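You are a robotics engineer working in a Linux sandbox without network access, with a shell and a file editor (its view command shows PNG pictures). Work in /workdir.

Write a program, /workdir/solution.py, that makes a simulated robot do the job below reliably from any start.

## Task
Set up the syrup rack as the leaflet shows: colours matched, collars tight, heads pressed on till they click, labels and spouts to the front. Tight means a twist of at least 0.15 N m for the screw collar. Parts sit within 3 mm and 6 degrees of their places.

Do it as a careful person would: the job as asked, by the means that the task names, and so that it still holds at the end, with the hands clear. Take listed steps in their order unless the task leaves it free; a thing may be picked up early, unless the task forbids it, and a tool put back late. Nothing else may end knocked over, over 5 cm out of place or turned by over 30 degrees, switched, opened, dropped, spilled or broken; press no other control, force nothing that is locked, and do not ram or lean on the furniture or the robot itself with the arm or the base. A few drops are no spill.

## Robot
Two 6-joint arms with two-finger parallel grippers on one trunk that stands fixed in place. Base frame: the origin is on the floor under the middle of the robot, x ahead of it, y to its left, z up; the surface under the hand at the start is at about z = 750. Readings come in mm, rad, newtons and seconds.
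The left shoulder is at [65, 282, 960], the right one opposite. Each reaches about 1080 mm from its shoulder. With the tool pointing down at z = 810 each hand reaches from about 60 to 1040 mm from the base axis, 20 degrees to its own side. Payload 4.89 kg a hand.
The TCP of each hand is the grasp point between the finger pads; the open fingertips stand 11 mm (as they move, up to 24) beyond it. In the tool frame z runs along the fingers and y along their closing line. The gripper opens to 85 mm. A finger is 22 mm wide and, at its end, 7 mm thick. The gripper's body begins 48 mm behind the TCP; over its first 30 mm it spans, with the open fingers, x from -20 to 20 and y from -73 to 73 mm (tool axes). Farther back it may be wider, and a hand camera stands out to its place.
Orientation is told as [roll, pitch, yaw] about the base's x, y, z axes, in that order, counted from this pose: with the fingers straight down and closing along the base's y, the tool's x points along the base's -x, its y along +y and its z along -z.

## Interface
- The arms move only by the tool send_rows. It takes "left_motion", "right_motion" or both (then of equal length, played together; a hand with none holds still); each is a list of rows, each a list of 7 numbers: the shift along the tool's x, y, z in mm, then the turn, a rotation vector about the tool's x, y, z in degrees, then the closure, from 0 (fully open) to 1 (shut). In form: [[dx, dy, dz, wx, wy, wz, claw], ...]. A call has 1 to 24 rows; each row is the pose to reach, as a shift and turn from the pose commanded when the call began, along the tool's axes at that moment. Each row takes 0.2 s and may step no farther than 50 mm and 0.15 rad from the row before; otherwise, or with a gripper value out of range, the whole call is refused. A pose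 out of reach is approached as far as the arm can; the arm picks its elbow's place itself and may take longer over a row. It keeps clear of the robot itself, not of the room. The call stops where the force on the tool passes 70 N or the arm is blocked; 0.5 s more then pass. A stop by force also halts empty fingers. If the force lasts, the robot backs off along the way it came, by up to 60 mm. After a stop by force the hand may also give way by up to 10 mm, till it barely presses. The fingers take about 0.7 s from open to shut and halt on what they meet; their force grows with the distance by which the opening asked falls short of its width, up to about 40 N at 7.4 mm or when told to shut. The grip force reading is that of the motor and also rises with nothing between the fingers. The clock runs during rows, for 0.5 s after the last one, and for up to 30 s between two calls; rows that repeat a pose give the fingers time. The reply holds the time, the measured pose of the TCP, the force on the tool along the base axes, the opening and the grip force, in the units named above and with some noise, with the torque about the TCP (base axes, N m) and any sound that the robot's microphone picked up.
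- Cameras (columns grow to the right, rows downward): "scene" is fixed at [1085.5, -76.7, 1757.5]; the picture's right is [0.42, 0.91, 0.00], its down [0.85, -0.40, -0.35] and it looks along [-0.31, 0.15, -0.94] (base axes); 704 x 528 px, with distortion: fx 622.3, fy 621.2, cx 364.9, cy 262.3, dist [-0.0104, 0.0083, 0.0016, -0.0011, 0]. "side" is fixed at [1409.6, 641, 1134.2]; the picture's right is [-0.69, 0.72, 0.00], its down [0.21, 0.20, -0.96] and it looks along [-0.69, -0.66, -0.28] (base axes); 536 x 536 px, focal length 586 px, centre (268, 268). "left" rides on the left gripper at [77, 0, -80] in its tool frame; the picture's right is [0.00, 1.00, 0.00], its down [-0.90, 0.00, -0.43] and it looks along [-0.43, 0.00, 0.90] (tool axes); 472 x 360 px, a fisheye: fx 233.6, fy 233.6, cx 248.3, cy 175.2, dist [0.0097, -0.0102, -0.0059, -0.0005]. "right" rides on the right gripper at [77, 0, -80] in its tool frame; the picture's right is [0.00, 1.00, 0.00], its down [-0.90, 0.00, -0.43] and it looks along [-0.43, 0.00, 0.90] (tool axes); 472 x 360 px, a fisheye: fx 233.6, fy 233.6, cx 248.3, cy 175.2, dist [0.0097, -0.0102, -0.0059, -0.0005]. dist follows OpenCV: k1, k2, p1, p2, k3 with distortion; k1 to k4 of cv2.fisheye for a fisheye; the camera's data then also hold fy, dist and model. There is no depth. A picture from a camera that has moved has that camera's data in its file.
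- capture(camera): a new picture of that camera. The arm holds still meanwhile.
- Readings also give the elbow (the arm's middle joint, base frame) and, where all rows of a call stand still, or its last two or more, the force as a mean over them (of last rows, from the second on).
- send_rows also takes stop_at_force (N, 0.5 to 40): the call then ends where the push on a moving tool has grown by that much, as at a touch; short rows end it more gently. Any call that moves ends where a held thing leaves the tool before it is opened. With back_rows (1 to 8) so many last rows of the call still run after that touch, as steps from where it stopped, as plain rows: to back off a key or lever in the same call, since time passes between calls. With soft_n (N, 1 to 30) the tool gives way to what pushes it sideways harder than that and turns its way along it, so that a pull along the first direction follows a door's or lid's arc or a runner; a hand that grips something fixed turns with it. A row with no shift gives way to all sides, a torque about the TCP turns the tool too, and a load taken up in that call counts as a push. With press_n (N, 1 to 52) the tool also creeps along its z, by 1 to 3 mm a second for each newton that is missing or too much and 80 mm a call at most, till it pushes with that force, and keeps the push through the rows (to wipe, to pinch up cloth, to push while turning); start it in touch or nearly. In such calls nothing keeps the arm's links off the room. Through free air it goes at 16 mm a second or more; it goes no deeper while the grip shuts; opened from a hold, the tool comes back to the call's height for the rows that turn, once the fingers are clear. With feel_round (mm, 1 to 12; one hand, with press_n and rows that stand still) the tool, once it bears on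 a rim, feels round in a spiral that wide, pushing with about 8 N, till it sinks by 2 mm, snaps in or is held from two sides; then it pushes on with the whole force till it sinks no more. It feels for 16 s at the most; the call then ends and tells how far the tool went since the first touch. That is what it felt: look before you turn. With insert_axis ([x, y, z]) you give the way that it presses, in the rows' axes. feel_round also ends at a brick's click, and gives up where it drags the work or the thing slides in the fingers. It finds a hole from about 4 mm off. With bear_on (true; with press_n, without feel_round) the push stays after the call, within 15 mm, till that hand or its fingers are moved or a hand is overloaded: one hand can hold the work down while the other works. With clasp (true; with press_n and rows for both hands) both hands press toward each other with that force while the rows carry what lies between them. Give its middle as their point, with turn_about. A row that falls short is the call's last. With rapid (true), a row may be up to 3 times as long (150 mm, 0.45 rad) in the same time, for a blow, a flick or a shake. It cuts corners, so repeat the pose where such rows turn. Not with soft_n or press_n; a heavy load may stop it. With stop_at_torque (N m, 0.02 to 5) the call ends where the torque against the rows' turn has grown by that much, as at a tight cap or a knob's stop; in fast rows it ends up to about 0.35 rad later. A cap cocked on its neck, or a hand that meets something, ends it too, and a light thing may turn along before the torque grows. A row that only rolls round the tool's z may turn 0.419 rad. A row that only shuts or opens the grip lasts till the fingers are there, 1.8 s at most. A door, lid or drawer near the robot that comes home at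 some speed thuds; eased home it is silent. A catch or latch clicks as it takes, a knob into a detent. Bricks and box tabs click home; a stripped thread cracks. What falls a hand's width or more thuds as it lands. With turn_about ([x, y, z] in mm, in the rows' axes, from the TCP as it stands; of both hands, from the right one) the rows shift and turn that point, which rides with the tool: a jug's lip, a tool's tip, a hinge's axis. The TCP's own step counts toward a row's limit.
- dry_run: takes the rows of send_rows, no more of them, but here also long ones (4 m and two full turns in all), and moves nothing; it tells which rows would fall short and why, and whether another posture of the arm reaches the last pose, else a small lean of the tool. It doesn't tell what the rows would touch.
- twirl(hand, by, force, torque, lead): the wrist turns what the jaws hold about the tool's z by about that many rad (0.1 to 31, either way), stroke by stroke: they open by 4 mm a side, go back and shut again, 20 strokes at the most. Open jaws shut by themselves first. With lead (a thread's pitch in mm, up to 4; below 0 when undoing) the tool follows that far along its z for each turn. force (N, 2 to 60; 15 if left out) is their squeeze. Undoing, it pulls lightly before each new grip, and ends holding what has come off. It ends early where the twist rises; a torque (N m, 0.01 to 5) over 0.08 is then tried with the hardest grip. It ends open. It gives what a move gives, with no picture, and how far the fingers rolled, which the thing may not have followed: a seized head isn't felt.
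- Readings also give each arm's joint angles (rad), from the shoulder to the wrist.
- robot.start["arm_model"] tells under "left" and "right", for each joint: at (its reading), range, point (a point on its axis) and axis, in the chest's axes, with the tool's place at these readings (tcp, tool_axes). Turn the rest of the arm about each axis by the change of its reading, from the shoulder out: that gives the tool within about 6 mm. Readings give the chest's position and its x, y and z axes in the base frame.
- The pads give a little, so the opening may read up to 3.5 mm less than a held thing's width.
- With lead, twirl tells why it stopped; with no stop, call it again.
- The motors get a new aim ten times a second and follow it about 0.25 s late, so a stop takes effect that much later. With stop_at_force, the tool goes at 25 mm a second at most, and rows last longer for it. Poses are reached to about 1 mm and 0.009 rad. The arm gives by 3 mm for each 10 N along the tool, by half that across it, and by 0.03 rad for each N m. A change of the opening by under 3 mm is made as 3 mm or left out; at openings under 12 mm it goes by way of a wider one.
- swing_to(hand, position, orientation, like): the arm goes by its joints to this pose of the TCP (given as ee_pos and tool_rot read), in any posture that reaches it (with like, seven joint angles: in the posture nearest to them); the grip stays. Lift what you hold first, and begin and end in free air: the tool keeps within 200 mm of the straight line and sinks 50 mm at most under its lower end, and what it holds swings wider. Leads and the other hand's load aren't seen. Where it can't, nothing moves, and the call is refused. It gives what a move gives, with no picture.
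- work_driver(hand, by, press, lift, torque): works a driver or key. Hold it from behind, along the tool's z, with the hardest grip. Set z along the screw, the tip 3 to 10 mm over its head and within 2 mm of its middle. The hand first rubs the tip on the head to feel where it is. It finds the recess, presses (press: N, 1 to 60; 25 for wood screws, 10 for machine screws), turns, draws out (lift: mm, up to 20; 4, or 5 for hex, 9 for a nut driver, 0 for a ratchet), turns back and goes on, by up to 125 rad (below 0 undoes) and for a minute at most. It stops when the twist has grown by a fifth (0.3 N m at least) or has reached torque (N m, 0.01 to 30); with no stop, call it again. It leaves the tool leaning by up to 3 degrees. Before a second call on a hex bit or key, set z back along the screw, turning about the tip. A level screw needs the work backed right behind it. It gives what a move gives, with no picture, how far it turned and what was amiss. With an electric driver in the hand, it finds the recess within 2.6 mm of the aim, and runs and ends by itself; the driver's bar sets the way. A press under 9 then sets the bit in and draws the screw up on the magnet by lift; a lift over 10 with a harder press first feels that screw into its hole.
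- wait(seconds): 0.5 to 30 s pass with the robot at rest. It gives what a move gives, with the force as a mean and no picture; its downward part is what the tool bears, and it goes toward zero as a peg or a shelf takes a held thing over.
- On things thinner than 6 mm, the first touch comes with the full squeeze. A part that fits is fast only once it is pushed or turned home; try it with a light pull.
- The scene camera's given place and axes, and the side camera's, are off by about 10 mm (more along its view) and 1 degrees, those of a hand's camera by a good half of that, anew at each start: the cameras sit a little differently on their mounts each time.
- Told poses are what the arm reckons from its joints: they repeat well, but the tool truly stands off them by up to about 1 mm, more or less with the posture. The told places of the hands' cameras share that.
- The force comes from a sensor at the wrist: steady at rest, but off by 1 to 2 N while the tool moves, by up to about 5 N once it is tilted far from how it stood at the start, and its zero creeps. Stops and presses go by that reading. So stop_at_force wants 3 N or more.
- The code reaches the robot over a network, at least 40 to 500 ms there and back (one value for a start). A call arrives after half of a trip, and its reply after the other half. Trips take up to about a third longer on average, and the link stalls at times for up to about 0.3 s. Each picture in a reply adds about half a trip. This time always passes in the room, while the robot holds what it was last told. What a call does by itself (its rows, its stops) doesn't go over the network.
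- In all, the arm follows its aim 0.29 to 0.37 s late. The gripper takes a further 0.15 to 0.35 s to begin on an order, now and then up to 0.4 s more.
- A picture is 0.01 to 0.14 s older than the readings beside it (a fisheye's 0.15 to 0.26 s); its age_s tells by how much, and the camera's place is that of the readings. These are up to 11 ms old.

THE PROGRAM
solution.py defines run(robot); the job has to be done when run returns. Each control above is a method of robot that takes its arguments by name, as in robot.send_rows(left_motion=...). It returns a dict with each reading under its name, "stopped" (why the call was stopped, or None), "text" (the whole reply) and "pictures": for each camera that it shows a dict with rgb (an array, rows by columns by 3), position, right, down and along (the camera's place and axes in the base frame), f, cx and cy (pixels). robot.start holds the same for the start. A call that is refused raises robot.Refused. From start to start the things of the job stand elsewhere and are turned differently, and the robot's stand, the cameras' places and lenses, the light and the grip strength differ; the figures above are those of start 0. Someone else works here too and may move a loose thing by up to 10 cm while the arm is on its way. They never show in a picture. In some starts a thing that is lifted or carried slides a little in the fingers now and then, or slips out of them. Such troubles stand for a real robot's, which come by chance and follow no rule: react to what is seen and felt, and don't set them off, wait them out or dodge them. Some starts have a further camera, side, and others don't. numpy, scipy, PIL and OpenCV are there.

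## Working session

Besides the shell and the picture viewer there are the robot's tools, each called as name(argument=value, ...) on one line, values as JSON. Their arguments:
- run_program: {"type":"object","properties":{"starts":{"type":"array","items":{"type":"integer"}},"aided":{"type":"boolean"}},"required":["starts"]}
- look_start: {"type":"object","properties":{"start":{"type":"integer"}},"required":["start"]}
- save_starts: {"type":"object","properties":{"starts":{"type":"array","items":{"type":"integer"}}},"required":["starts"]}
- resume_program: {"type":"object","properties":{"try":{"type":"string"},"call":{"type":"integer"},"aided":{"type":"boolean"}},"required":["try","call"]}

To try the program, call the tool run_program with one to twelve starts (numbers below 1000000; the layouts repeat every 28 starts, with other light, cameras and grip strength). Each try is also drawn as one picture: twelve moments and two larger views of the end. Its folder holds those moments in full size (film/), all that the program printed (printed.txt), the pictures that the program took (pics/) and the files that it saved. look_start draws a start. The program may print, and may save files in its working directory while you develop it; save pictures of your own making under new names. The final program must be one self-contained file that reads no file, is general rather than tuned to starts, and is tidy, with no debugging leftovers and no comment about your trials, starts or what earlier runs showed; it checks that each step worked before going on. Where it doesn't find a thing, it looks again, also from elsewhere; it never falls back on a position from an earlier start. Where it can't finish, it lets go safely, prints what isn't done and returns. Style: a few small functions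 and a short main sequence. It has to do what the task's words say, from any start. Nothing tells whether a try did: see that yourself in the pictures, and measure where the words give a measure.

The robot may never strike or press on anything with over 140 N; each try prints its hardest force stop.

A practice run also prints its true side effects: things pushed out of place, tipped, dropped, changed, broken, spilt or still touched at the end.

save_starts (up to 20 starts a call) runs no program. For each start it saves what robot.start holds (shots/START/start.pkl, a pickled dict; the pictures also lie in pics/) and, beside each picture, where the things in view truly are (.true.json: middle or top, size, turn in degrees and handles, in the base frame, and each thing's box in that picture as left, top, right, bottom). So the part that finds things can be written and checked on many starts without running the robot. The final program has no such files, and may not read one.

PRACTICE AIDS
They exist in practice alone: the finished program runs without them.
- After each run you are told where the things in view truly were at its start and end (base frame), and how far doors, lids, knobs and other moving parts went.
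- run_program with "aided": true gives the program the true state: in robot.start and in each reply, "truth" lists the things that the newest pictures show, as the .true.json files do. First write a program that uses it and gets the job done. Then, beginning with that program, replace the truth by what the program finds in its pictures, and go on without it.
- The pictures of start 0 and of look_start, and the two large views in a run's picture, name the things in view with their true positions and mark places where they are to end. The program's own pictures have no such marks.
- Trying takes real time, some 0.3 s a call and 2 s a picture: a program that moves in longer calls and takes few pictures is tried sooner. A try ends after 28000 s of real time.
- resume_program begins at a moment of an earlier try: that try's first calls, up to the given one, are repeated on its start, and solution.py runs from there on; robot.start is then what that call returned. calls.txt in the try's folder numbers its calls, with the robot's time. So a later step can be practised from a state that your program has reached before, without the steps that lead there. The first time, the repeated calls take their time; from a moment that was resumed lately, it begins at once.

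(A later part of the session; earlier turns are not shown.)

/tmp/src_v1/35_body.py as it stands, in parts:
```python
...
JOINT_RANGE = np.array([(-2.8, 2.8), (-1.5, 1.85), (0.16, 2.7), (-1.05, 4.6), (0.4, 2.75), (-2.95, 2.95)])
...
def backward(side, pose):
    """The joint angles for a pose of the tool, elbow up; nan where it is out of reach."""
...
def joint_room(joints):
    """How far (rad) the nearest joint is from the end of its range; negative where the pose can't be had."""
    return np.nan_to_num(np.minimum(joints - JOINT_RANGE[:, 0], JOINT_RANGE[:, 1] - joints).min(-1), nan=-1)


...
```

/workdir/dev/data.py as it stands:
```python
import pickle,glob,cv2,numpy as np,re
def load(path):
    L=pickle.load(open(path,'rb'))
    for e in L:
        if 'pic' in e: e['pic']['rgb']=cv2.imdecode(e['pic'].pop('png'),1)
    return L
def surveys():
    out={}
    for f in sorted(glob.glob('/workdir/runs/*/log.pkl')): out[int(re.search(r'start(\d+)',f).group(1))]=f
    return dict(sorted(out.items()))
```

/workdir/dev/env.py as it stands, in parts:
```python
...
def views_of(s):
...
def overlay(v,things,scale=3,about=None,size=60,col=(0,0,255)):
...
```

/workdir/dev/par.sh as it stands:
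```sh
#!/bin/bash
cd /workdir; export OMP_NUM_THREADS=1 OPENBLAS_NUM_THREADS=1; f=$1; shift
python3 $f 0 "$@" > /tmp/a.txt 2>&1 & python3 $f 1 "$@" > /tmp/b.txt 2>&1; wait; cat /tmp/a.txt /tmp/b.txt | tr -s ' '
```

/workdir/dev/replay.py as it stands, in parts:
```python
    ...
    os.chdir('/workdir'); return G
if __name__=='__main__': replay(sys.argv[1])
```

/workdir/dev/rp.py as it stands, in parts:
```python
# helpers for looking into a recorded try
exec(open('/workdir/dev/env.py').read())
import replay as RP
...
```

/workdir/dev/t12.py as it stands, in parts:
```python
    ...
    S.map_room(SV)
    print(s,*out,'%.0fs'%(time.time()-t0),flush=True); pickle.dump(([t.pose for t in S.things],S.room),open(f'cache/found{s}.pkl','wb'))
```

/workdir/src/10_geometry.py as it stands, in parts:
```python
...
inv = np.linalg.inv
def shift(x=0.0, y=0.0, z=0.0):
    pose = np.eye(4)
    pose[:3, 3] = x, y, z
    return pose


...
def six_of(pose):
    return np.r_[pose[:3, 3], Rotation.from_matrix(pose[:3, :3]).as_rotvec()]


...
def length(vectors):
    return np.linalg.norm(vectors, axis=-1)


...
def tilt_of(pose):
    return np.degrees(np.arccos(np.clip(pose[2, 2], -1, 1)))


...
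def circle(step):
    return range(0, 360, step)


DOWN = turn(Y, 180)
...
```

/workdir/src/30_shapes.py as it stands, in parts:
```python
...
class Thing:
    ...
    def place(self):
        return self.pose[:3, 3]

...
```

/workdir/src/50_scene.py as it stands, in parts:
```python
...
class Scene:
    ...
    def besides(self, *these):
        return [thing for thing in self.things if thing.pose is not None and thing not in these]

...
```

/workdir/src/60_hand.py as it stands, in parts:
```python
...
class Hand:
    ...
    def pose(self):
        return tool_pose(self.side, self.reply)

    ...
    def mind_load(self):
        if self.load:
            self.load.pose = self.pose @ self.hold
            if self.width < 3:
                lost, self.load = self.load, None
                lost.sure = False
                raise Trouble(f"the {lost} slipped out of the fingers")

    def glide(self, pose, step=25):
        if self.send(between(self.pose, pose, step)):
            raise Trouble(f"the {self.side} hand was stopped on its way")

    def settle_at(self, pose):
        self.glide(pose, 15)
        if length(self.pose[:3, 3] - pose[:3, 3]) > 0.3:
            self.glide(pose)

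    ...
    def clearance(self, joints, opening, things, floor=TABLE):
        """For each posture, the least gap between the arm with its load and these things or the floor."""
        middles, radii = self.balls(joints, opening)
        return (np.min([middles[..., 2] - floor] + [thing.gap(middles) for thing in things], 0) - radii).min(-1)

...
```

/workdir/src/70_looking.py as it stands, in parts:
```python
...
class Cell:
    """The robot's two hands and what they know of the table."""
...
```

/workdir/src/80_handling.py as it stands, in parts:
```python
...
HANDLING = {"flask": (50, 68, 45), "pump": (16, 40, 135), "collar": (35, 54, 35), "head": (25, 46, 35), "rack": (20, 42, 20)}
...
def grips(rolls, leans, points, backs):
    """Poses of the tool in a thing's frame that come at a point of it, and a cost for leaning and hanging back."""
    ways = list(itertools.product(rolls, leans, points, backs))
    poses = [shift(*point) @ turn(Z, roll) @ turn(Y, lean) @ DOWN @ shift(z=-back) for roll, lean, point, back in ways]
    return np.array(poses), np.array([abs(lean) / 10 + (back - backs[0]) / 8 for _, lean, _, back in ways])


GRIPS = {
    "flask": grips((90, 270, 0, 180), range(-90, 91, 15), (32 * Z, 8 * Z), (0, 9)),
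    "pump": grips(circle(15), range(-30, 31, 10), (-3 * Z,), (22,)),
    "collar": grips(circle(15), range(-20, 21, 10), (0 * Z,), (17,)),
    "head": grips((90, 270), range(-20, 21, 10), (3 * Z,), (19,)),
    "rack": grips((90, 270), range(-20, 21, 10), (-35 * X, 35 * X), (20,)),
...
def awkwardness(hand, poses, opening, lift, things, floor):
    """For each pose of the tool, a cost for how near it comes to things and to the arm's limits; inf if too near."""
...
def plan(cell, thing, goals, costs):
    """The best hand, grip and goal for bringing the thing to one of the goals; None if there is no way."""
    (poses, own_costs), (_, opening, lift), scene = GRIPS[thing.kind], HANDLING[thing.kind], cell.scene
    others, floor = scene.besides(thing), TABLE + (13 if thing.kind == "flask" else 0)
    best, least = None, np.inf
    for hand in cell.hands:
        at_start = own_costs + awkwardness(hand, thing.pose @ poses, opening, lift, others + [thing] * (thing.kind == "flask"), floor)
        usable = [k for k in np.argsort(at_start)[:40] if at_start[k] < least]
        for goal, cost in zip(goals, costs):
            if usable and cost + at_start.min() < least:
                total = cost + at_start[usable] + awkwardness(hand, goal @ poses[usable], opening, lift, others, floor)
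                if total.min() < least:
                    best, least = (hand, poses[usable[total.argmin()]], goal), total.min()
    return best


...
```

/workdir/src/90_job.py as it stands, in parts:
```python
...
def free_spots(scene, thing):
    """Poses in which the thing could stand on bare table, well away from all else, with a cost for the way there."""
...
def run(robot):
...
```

```bash
cd /workdir && cat > dev/dry.py <<'EOF'
# kinematic stand-in: tests plans and routes only
exec(open('/workdir/dev/env.py').read())
import traceback
POSE={}; W={}; STAT={}
Hand.pose=property(lambda h:POSE[h.side]); Hand.width=property(lambda h:W[h.side]); Hand.push=0
def send(h,poses,**o):
    for a,b in zip([h.pose]+list(poses),poses):
        d=six_of(inv(a)@b); assert length(d[:3])<50 and length(d[3:])<0.15,('step',d)
    J=backward(h.side,np.array(poses)); STAT['rows']+=len(poses)+5
    g=h.clearance(J,h.width,[t for t in h.scene.besides(h.load) if length(t.place-STAT.get('at',0))>1])
    if joint_room(J).min()<-0.06: STAT['log'].append('limit %.2f %s'%(joint_room(J).min(),np.nan_to_num(np.minimum(J-JOINT_RANGE[:,0],JOINT_RANGE[:,1]-J),nan=-1).min(0).argmin()))
    if STAT.get('travel') and g.min()<3: STAT['log'].append('gap %.0f'%g.min())
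    POSE[h.side]=poses[-1]; W[h.side]=h.opening or STAT['w']; h.heard.append('snap'); h.mind_load(); return False
Hand.send=send; Hand.look=lambda h:None
_tr=Hand.travel
def tr(h,p): STAT['travel']=1; _tr(h,p); STAT['travel']=0
Hand.travel=tr
confirm=lambda *a,**k:1; check_hold=lambda *a,**k:1
_take=take
def take(h,t,g):
    STAT['w']=HANDLING[t.kind][0]; lean=180-tilt_of(g); pl=180-tilt_of(t.pose@g)
    if lean>1 or pl>1 or t.kind=='rack': STAT['log'].append('%s:%s %.0f>%.0f'%(h.side[0],str(t).replace(' ','_'),pl,lean))
    _take(h,t,g)
def lower(h,goal,start,beyond=4):
    h.settle_at(shift(z=start)@goal@inv(h.hold)); h.glide(goal@inv(h.hold)); return 12 if start==24 else 0
def know(c,t): t.sure=True
Cell.know=know; Cell.get_to_know=lambda c:None
def dry(poses,room):
    POSE.update(right=shift(577,-234,1120)@DOWN,left=shift(659,309,1130)@DOWN); W.update(left=85,right=85); STAT.update(rows=0,log=[])
    i=Cell.__init__
    def init(c,r):
        i(c,r); c.scene.room=room; STAT['cell']=c
        for t,p in zip(c.scene.things,poses): t.pose=p; t.sure=True
    Cell.__init__=init
    try: run(types.SimpleNamespace(start={},twirl=lambda **k:{'stopped':'twist','fingers rolled':9}))
    finally: Cell.__init__=i
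if __name__=='__main__':
  for s in ([int(a) for a in sys.argv[2:]] or sorted(surveys()))[int(sys.argv[1])::2]:
    poses,room=pickle.load(open(f'cache/found{s}.pkl','rb')); t0=time.time()
    print=lambda *a:STAT['log'].append('PRINT '+' '.join(map(str,a)))
    dry(poses,room); del print
    print(s,'%.0fs'%(time.time()-t0),'rows',STAT['rows'],'rack',length(STAT['cell'].scene.rack.place-poses[2][:3,3]).round(),*dict.fromkeys(STAT['log']),sep=' | ',flush=True)
EOF
dev/par.sh dev/dry.py 2>&1 | sort -n | cut -c1-420
```

```text
0 | 4s | rows | 1897 | rack | 72.0 | r:orange_flask 20>60 | r:rack 0>0 | l:cream_pump 10>10 | l:cream_head 20>20 | PRINT no hand can bring the orange head to its flask | PRINT Not done: gave up
1 | 3s | rows | 2080 | rack | 0.0 | r:orange_flask 5>0 | l:cream_head 20>20 | l:green_head 20>20
2 | 4s | rows | 2115 | rack | 54.0 | r:rack 0>0 | l:cream_head 20>20 | l:orange_head 20>20
3 | 4s | rows | 1855 | rack | 40.0 | r:orange_flask 2>90 | r:green_flask 3>90 | r:rack 0>0 | l:cream_pump 10>10 | l:orange_pump 10>10 | PRINT no hand can bring the cream head to its flask | PRINT Not done: gave up
4 | 4s | rows | 2082 | rack | 51.0 | r:rack 0>0
5 | 3s | rows | 2109 | rack | 0.0 | l:cream_head 20>20 | l:green_head 20>20
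6 | 3s | rows | 2135 | rack | 0.0 | l:orange_pump 10>10 | l:cream_head 20>20
7 | 3s | rows | 1831 | rack | 45.0 | r:green_flask 3>90 | r:rack 0>0 | PRINT no hand can bring the orange head to its flask | PRINT Not done: gave up
8 | 4s | rows | 2095 | rack | 45.0 | r:rack 0>0 | l:orange_head 20>20 | l:green_head 20>20
9 | 2s | rows | 1587 | rack | 0.0 | l:cream_head 20>20 | PRINT no hand can bring the orange head to its flask | PRINT Not done: gave up
10 | 4s | rows | 2110 | rack | 116.0 | r:cream_flask 9>15 | r:green_flask 31>60 | l:rack 0>0 | r:orange_flask 15>15 | PRINT no hand can bring the orange head to its flask | PRINT Not done: gave up
11 | 3s | rows | 2323 | rack | 0.0 | r:orange_flask 12>0 | r:green_flask 2>90 | l:cream_head 10>10 | l:green_head 20>20
12 | 3s | rows | 2297 | rack | 0.0 | r:cream_flask 1>90 | r:green_flask 16>75 | l:orange_head 20>20 | l:green_head 20>20
13 | 4s | rows | 2079 | rack | 23.0 | r:rack 0>0 | l:cream_pump 10>10 | l:cream_head 20>20 | l:orange_head 20>20
14 | 3s | rows | 2168 | rack | 0.0 | r:cream_flask 32>45 | l:orange_flask 6>30 | r:green_flask 17>75 | l:cream_head 20>20 | l:orange_head 20>20 | PRINT no hand can bring the green head to its flask | PRINT Not done: gave up
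15 | 2s | rows | 1900 | rack | 0.0 | r:cream_flask 37>30 | l:cream_head 20>20 | l:orange_head 20>20 | PRINT no hand can bring the green head to its flask | PRINT Not done: gave up
16 | 2s | rows | 1999 | rack | 0.0 | l:cream_head 20>20 | l:orange_head 20>20 | l:green_head 20>20
19 | 0s | rows | 0 | rack | 0.0 | PRINT no grip on the green flask is free | PRINT Not done: gave up
20 | 4s | rows | 1609 | rack | 43.0 | r:rack 0>0 | l:cream_pump 10>10 | PRINT no hand can bring the cream head to its flask | PRINT Not done: gave up
21 | 4s | rows | 2273 | rack | 11.0 | r:green_flask 3>90 | r:rack 0>0 | l:cream_pump 10>10 | l:cream_head 10>10 | r:green_head 10>10
22 | 3s | rows | 2142 | rack | 34.0 | r:orange_flask 1>90 | l:green_flask 31>30 | r:rack 0>0 | r:cream_flask 15>15 | PRINT no hand can bring the orange head to its flask | PRINT Not done: gave up
23 | 0s | rows | 0 | rack | 0.0 | PRINT no grip on the cream flask is free | PRINT Not done: gave up
25 | 4s | rows | 2291 | rack | 23.0 | r:orange_flask 1>90 | r:rack 0>0 | l:cream_head 20>20 | l:green_head 20>20
26 | 4s | rows | 1819 | rack | 36.0 | r:orange_flask 1>90 | r:rack 0>0 | l:cream_pump 10>10 | l:cream_head 10>10 | PRINT no hand can bring the orange head to its flask | PRINT Not done: gave up
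27 | 3s | rows | 2062 | rack | 0.0 | r:orange_flask 22>60 | l:cream_head 20>20 | l:orange_head 20>20 | l:green_head 20>20
```

```bash
cd /workdir && python3 - <<'EOF'
def sub(f,a,b):
    s=open(f).read(); assert a in s,(f,a); open(f,'w').write(s.replace(a,b,1))
sub('src/80_handling.py','(32 * Z, 8 * Z), (0, 9)),','(32 * Z, 8 * Z), (0, 8, 15)),')
sub('src/80_handling.py','"head": grips((90, 270),','"head": grips((90, 270, 75, 105, 255, 285, 62, 118, 242, 298),')
sub('src/80_handling.py','TABLE + (13 if','TABLE + (7 if')
EOF
dev/par.sh dev/dry.py 2>&1 | sort -n | cut -c1-420 | sed 's/ | / /g'
```

```text
0 4s rows 2287 rack 72.0 r:orange_flask 20>60 r:rack 0>0 l:cream_pump 10>10
1 3s rows 2087 rack 0.0 r:orange_flask 5>0
2 4s rows 2122 rack 54.0 r:rack 0>0
3 4s rows 2403 rack 40.0 r:orange_flask 62>30 r:green_flask 62>30 r:rack 0>0 l:cream_pump 10>10 l:orange_pump 10>10 l:green_head 10>10
4 4s rows 2082 rack 51.0 r:rack 0>0
5 2s rows 2105 rack 0.0 l:green_head 20>20
6 3s rows 2093 rack 0.0 l:orange_pump 10>10 l:cream_head 10>10
7 4s rows 2169 rack 45.0 r:green_flask 46>45 r:rack 0>0
8 4s rows 2148 rack 45.0 r:rack 0>0
9 3s rows 2007 rack 0.0
10 4s rows 2435 rack 116.0 r:cream_flask 9>15 r:green_flask 61>30 l:rack 0>0 r:orange_flask 15>15
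11 3s rows 2264 rack 0.0 r:orange_flask 12>0 r:green_flask 31>60 l:cream_head 10>10
12 3s rows 2371 rack 0.0 r:cream_flask 45>45 r:green_flask 61>30
13 4s rows 2065 rack 23.0 r:rack 0>0 l:cream_pump 10>10
14 3s rows 2340 rack 0.0 r:cream_flask 32>45 l:orange_flask 6>30 r:green_flask 47>45
15 3s rows 2162 rack 0.0 r:cream_flask 37>30
16 3s rows 1995 rack 0.0 l:cream_head 10>10
19 0s rows 0 rack 0.0 PRINT no grip on the green flask is free PRINT Not done: gave up
20 4s rows 2179 rack 43.0 r:rack 0>0 l:cream_pump 10>10 l:cream_head 10>10
21 4s rows 2306 rack 11.0 r:green_flask 62>30 r:rack 0>0 l:cream_pump 10>10
22 4s rows 2467 rack 34.0 r:orange_flask 61>30 l:green_flask 46>15 r:rack 0>0 r:cream_flask 15>15 l:green_head 20>20
23 0s rows 0 rack 0.0 PRINT no grip on the cream flask is free PRINT Not done: gave up
25 4s rows 2312 rack 23.0 r:orange_flask 45>45 r:rack 0>0 l:green_head 10>10
26 4s rows 2126 rack 36.0 r:orange_flask 15>75 r:rack 0>0 l:cream_pump 10>10 l:cream_head 10>10
27 3s rows 2066 rack 0.0 r:orange_flask 8>75
```

```bash
cd /workdir && cat > /tmp/t.py <<'EOF'
exec(open('/workdir/dev/env.py').read())
ims=[]
for s,c in ((19,'green'),(23,'cream')):
    V,T=views_of(s); poses,room=pickle.load(open(f'cache/found{s}.pkl','rb')); cell=Cell(types.SimpleNamespace(start={})); S=cell.scene; S.room=room
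    for t,p in zip(S.things,poses): t.pose=p
    print(s,[(str(t),t.place.round(),t.pose[:3,2].round(2)) for t in S.flasks.values()],S.rack.place,S.leaflet.place)
    f=S.flasks[c]; G,C=free_spots(S,f); print(len(G),[g[:2,3] for g in G[::12]])
    P,oc=GRIPS['flask']
    for h in cell.hands:
        a=awkwardness(h,f.pose@P,68,45,S.besides(),757); print(h.side,np.isfinite(a).sum())
    v=[v for v in V if v.tag=='survey'][1]; ims.append(overlay(v,list(S.flasks.values()),2))
cv2.imwrite('view/a.png',np.hstack(ims))
EOF
python3 /tmp/t.py
```

```text
19 [('green flask', array([ 788., -156.,  785.]), array([ 0.78,  0.62, -0.01])), ('orange flask', array([ 665., -303.,  825.]), array([0., 0., 1.])), ('cream flask', array([ 808., -230.,  825.]), array([-0.,  0.,  1.]))] [720.78  -0.96 767.51] [467.47 -19.91 881.41]
96 [array([ 795., -465.]), array([ 570., -490.]), array([ 770., -515.]), array([ 595., -515.]), array([ 695., -540.]), array([ 620., -540.]), array([ 720., -490.]), array([ 770., -565.])]
right 0
left 0
23 [('green flask', array([ 878., -342.,  825.]), array([-0.,  0.,  1.])), ('orange flask', array([ 728., -143.,  786.]), array([-0.24,  0.95,  0.21])), ('cream flask', array([ 958., -439.,  776.]), array([ 0.12, -0.99, -0.04]))] [783.63 -11.97 767.5 ] [561.44 -50.35 881.42]
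96 [array([ 695., -440.]), array([ 695., -490.]), array([ 695., -515.]), array([ 770., -565.]), array([ 770., -590.]), array([ 795., -515.]), array([ 745., -465.]), array([ 795., -490.])]
right 0
left 0
```

View /workdir/view/a.png

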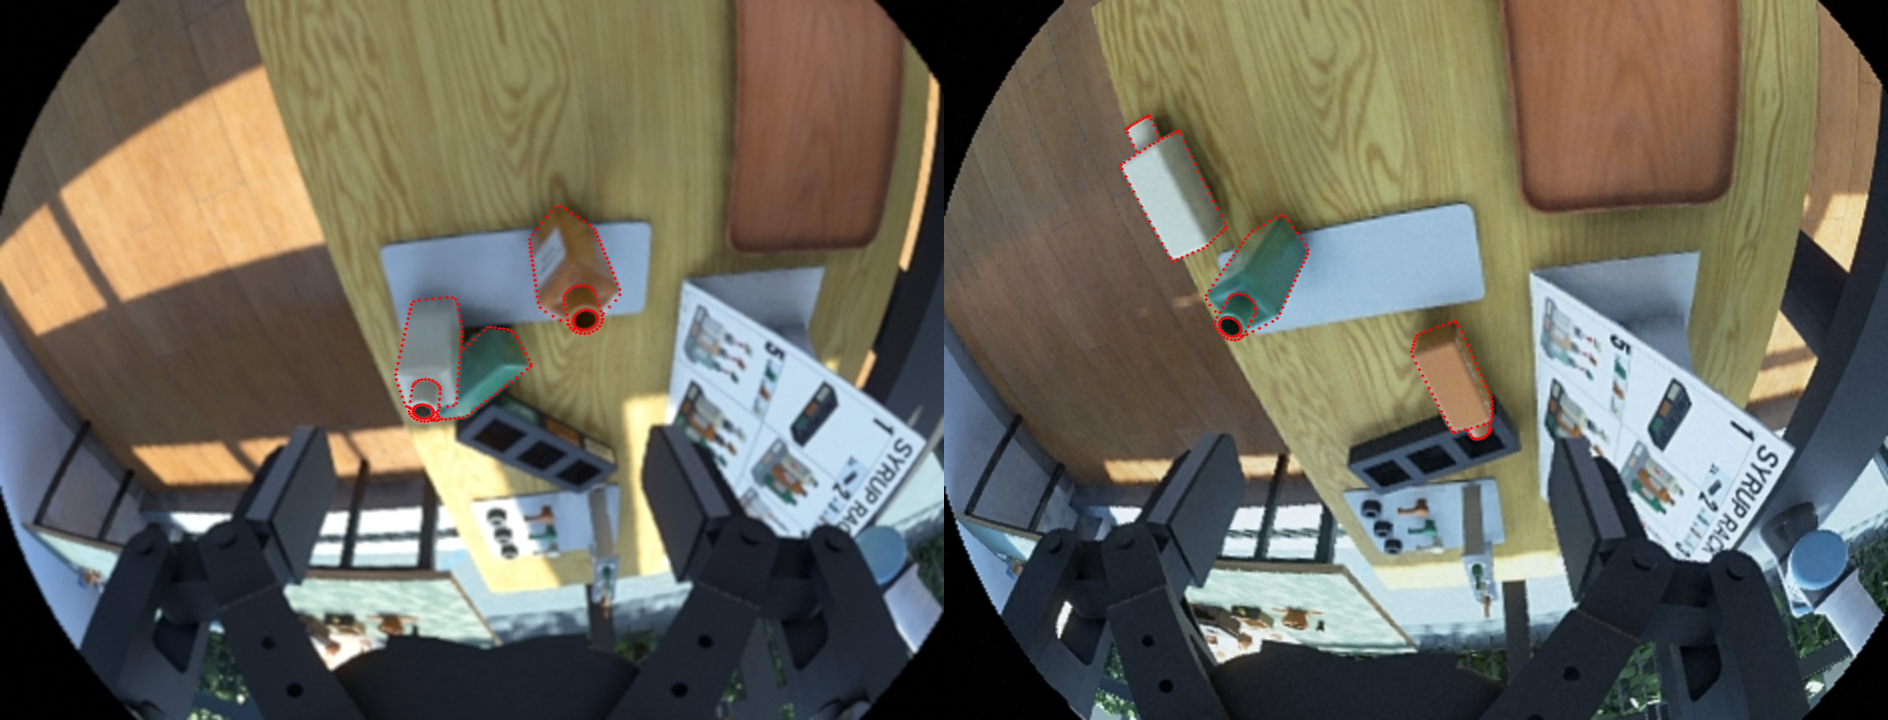

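```bash
cd /workdir && cat > /tmp/t.py <<'EOF'
exec(open('/workdir/dev/env.py').read())
for s,c in ((19,'green'),(23,'cream')):
    V,T=views_of(s); poses,room=pickle.load(open(f'cache/found{s}.pkl','rb')); cell=Cell(types.SimpleNamespace(start={})); S=cell.scene; S.room=room
    for t,p in zip(S.things,poses): t.pose=p
    f=S.flasks[c]; print(s,[t for t in T if 'flask' in t['name']],f.pose[:3,:3])
    for rolls in ((0,90,180,270),circle(15)):
      P,oc=grips(rolls, range(-90, 91, 15), (32 * Z, 8 * Z,-20*Z), (0, 8, 15))
      for nm,O in (('all',S.besides(f)),('noflasks',S.besides(*S.flasks.values())),('none',[])):
        print(len(rolls),nm,[np.isfinite(awkwardness(h,f.pose@P,76,45,O+[f],757)).sum() for h in cell.hands])
for s in surveys():
    poses,room=pickle.load(open(f'cache/found{s}.pkl','rb'))
    print(s,[(int(tilt_of(p)),int(np.degrees(np.arctan2(p[2,0],p[2,1]))+45)%90-45) for p in poses[3:6] if tilt_of(p)>8],end='; ')
EOF
python3 /tmp/t.py
```

```text
19 [{'name': 'vanilla flask', 'centre': [808.0, -230.0, 825.0], 'size': [50.0, 50.0, 138.0], 'yaw': 87.0, 'tilt': 0, 'foot_top_z': [756.0, 894.0]}, {'name': 'caramel flask', 'centre': [665.0, -304.0, 825.0], 'size': [50.0, 50.0, 138.0], 'yaw': 48.0, 'tilt': 0, 'foot_top_z': [756.0, 894.0]}, {'name': 'mint flask', 'centre': [788.0, -156.0, 785.0], 'size': [50.0, 50.0, 138.0], 'yaw': 128.0, 'tilt': 90, 'foot_top_z': [750.0, 819.0]}] [[-0.51 -0.35  0.78]
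 [ 0.64  0.45  0.62]
 [-0.57  0.82 -0.01]]
4 all [np.int64(2), np.int64(2)]
4 noflasks [np.int64(2), np.int64(2)]
4 none [np.int64(9), np.int64(12)]
24 all [np.int64(6), np.int64(2)]
24 noflasks [np.int64(60), np.int64(20)]
24 none [np.int64(117), np.int64(60)]
23 [{'name': 'vanilla flask', 'centre': [959.0, -439.0, 775.0], 'size': [50.0, 50.0, 138.0], 'yaw': -84.0, 'tilt': 90, 'foot_top_z': [750.0, 800.0]}, {'name': 'caramel flask', 'centre': [729.0, -143.0, 787.0], 'size': [50.0, 50.0, 138.0], 'yaw': 104.0, 'tilt': 79, 'foot_top_z': [749.0, 825.0]}, {'name': 'mint flask', 'centre': [879.0, -341.0, 825.0], 'size': [50.0, 50.0, 138.0], 'yaw': -165.0, 'tilt': 0, 'foot_top_z': [756.0, 894.0]}] [[ 0.99  0.07  0.12]
 [ 0.13 -0.03 -0.99]
 [-0.06  1.   -0.04]]
4 all [np.int64(0), np.int64(0)]
4 noflasks [np.int64(0), np.int64(0)]
4 none [np.int64(0), np.int64(0)]
24 all [np.int64(30), np.int64(0)]
24 noflasks [np.int64(34), np.int64(0)]
24 none [np.int64(34), np.int64(0)]
0 [(39, 3)]; 1 []; 2 []; 3 [(91, 3), (91, 0)]; 4 []; 5 []; 6 []; 7 [(91, -2)]; 8 []; 9 []; 10 [(91, -1), (9, -35)]; 11 [(90, 2), (11, 31)]; 12 [(90, 0), (90, 0)]; 13 []; 14 [(91, 0), (36, 1), (77, 1)]; 15 [(67, 0)]; 16 []; 19 [(90, -35)]; 20 []; 21 [(91, -2)]; 22 [(60, -1), (90, -1)]; 23 [(78, 2), (92, -4)]; 25 [(89, 0)]; 26 [(89, -1)]; 27 [(82, -4)]; 
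```

```bash
cd /workdir && ls && wc -l src/*.py dev/*.py
```

```text
cache
dev
pics
runs
shots
solution.py
src
start0
view
    67 src/10_geometry.py
    87 src/20_camera.py
   130 src/30_shapes.py
    85 src/35_body.py
    71 src/40_calibration.py
   164 src/45_finding.py
   106 src/50_scene.py
   140 src/60_hand.py
   129 src/70_looking.py
   108 src/80_handling.py
   250 src/90_job.py
    40 dev/base.py
     5 dev/build.py
    10 dev/data.py
    42 dev/dry.py
    40 dev/env.py
    17 dev/kin.py
    11 dev/mont.py
    30 dev/replay.py
    30 dev/rp.py
    43 dev/survey_tail.py
    31 dev/t10.py
    20 dev/t11.py
     8 dev/t11b.py
    15 dev/t12.py
    14 dev/t13.py
    15 dev/t14.py
    20 dev/t2.py
    27 dev/t3.py
     6 dev/t4.py
    16 dev/t5.py
    15 dev/t6.py
     4 dev/t7.py
    12 dev/t8.py
    39 dev/t9.py
    62 dev/t_cal.py
   100 dev/trace_tail.py
     8 dev/truth.py
  2017 total
```

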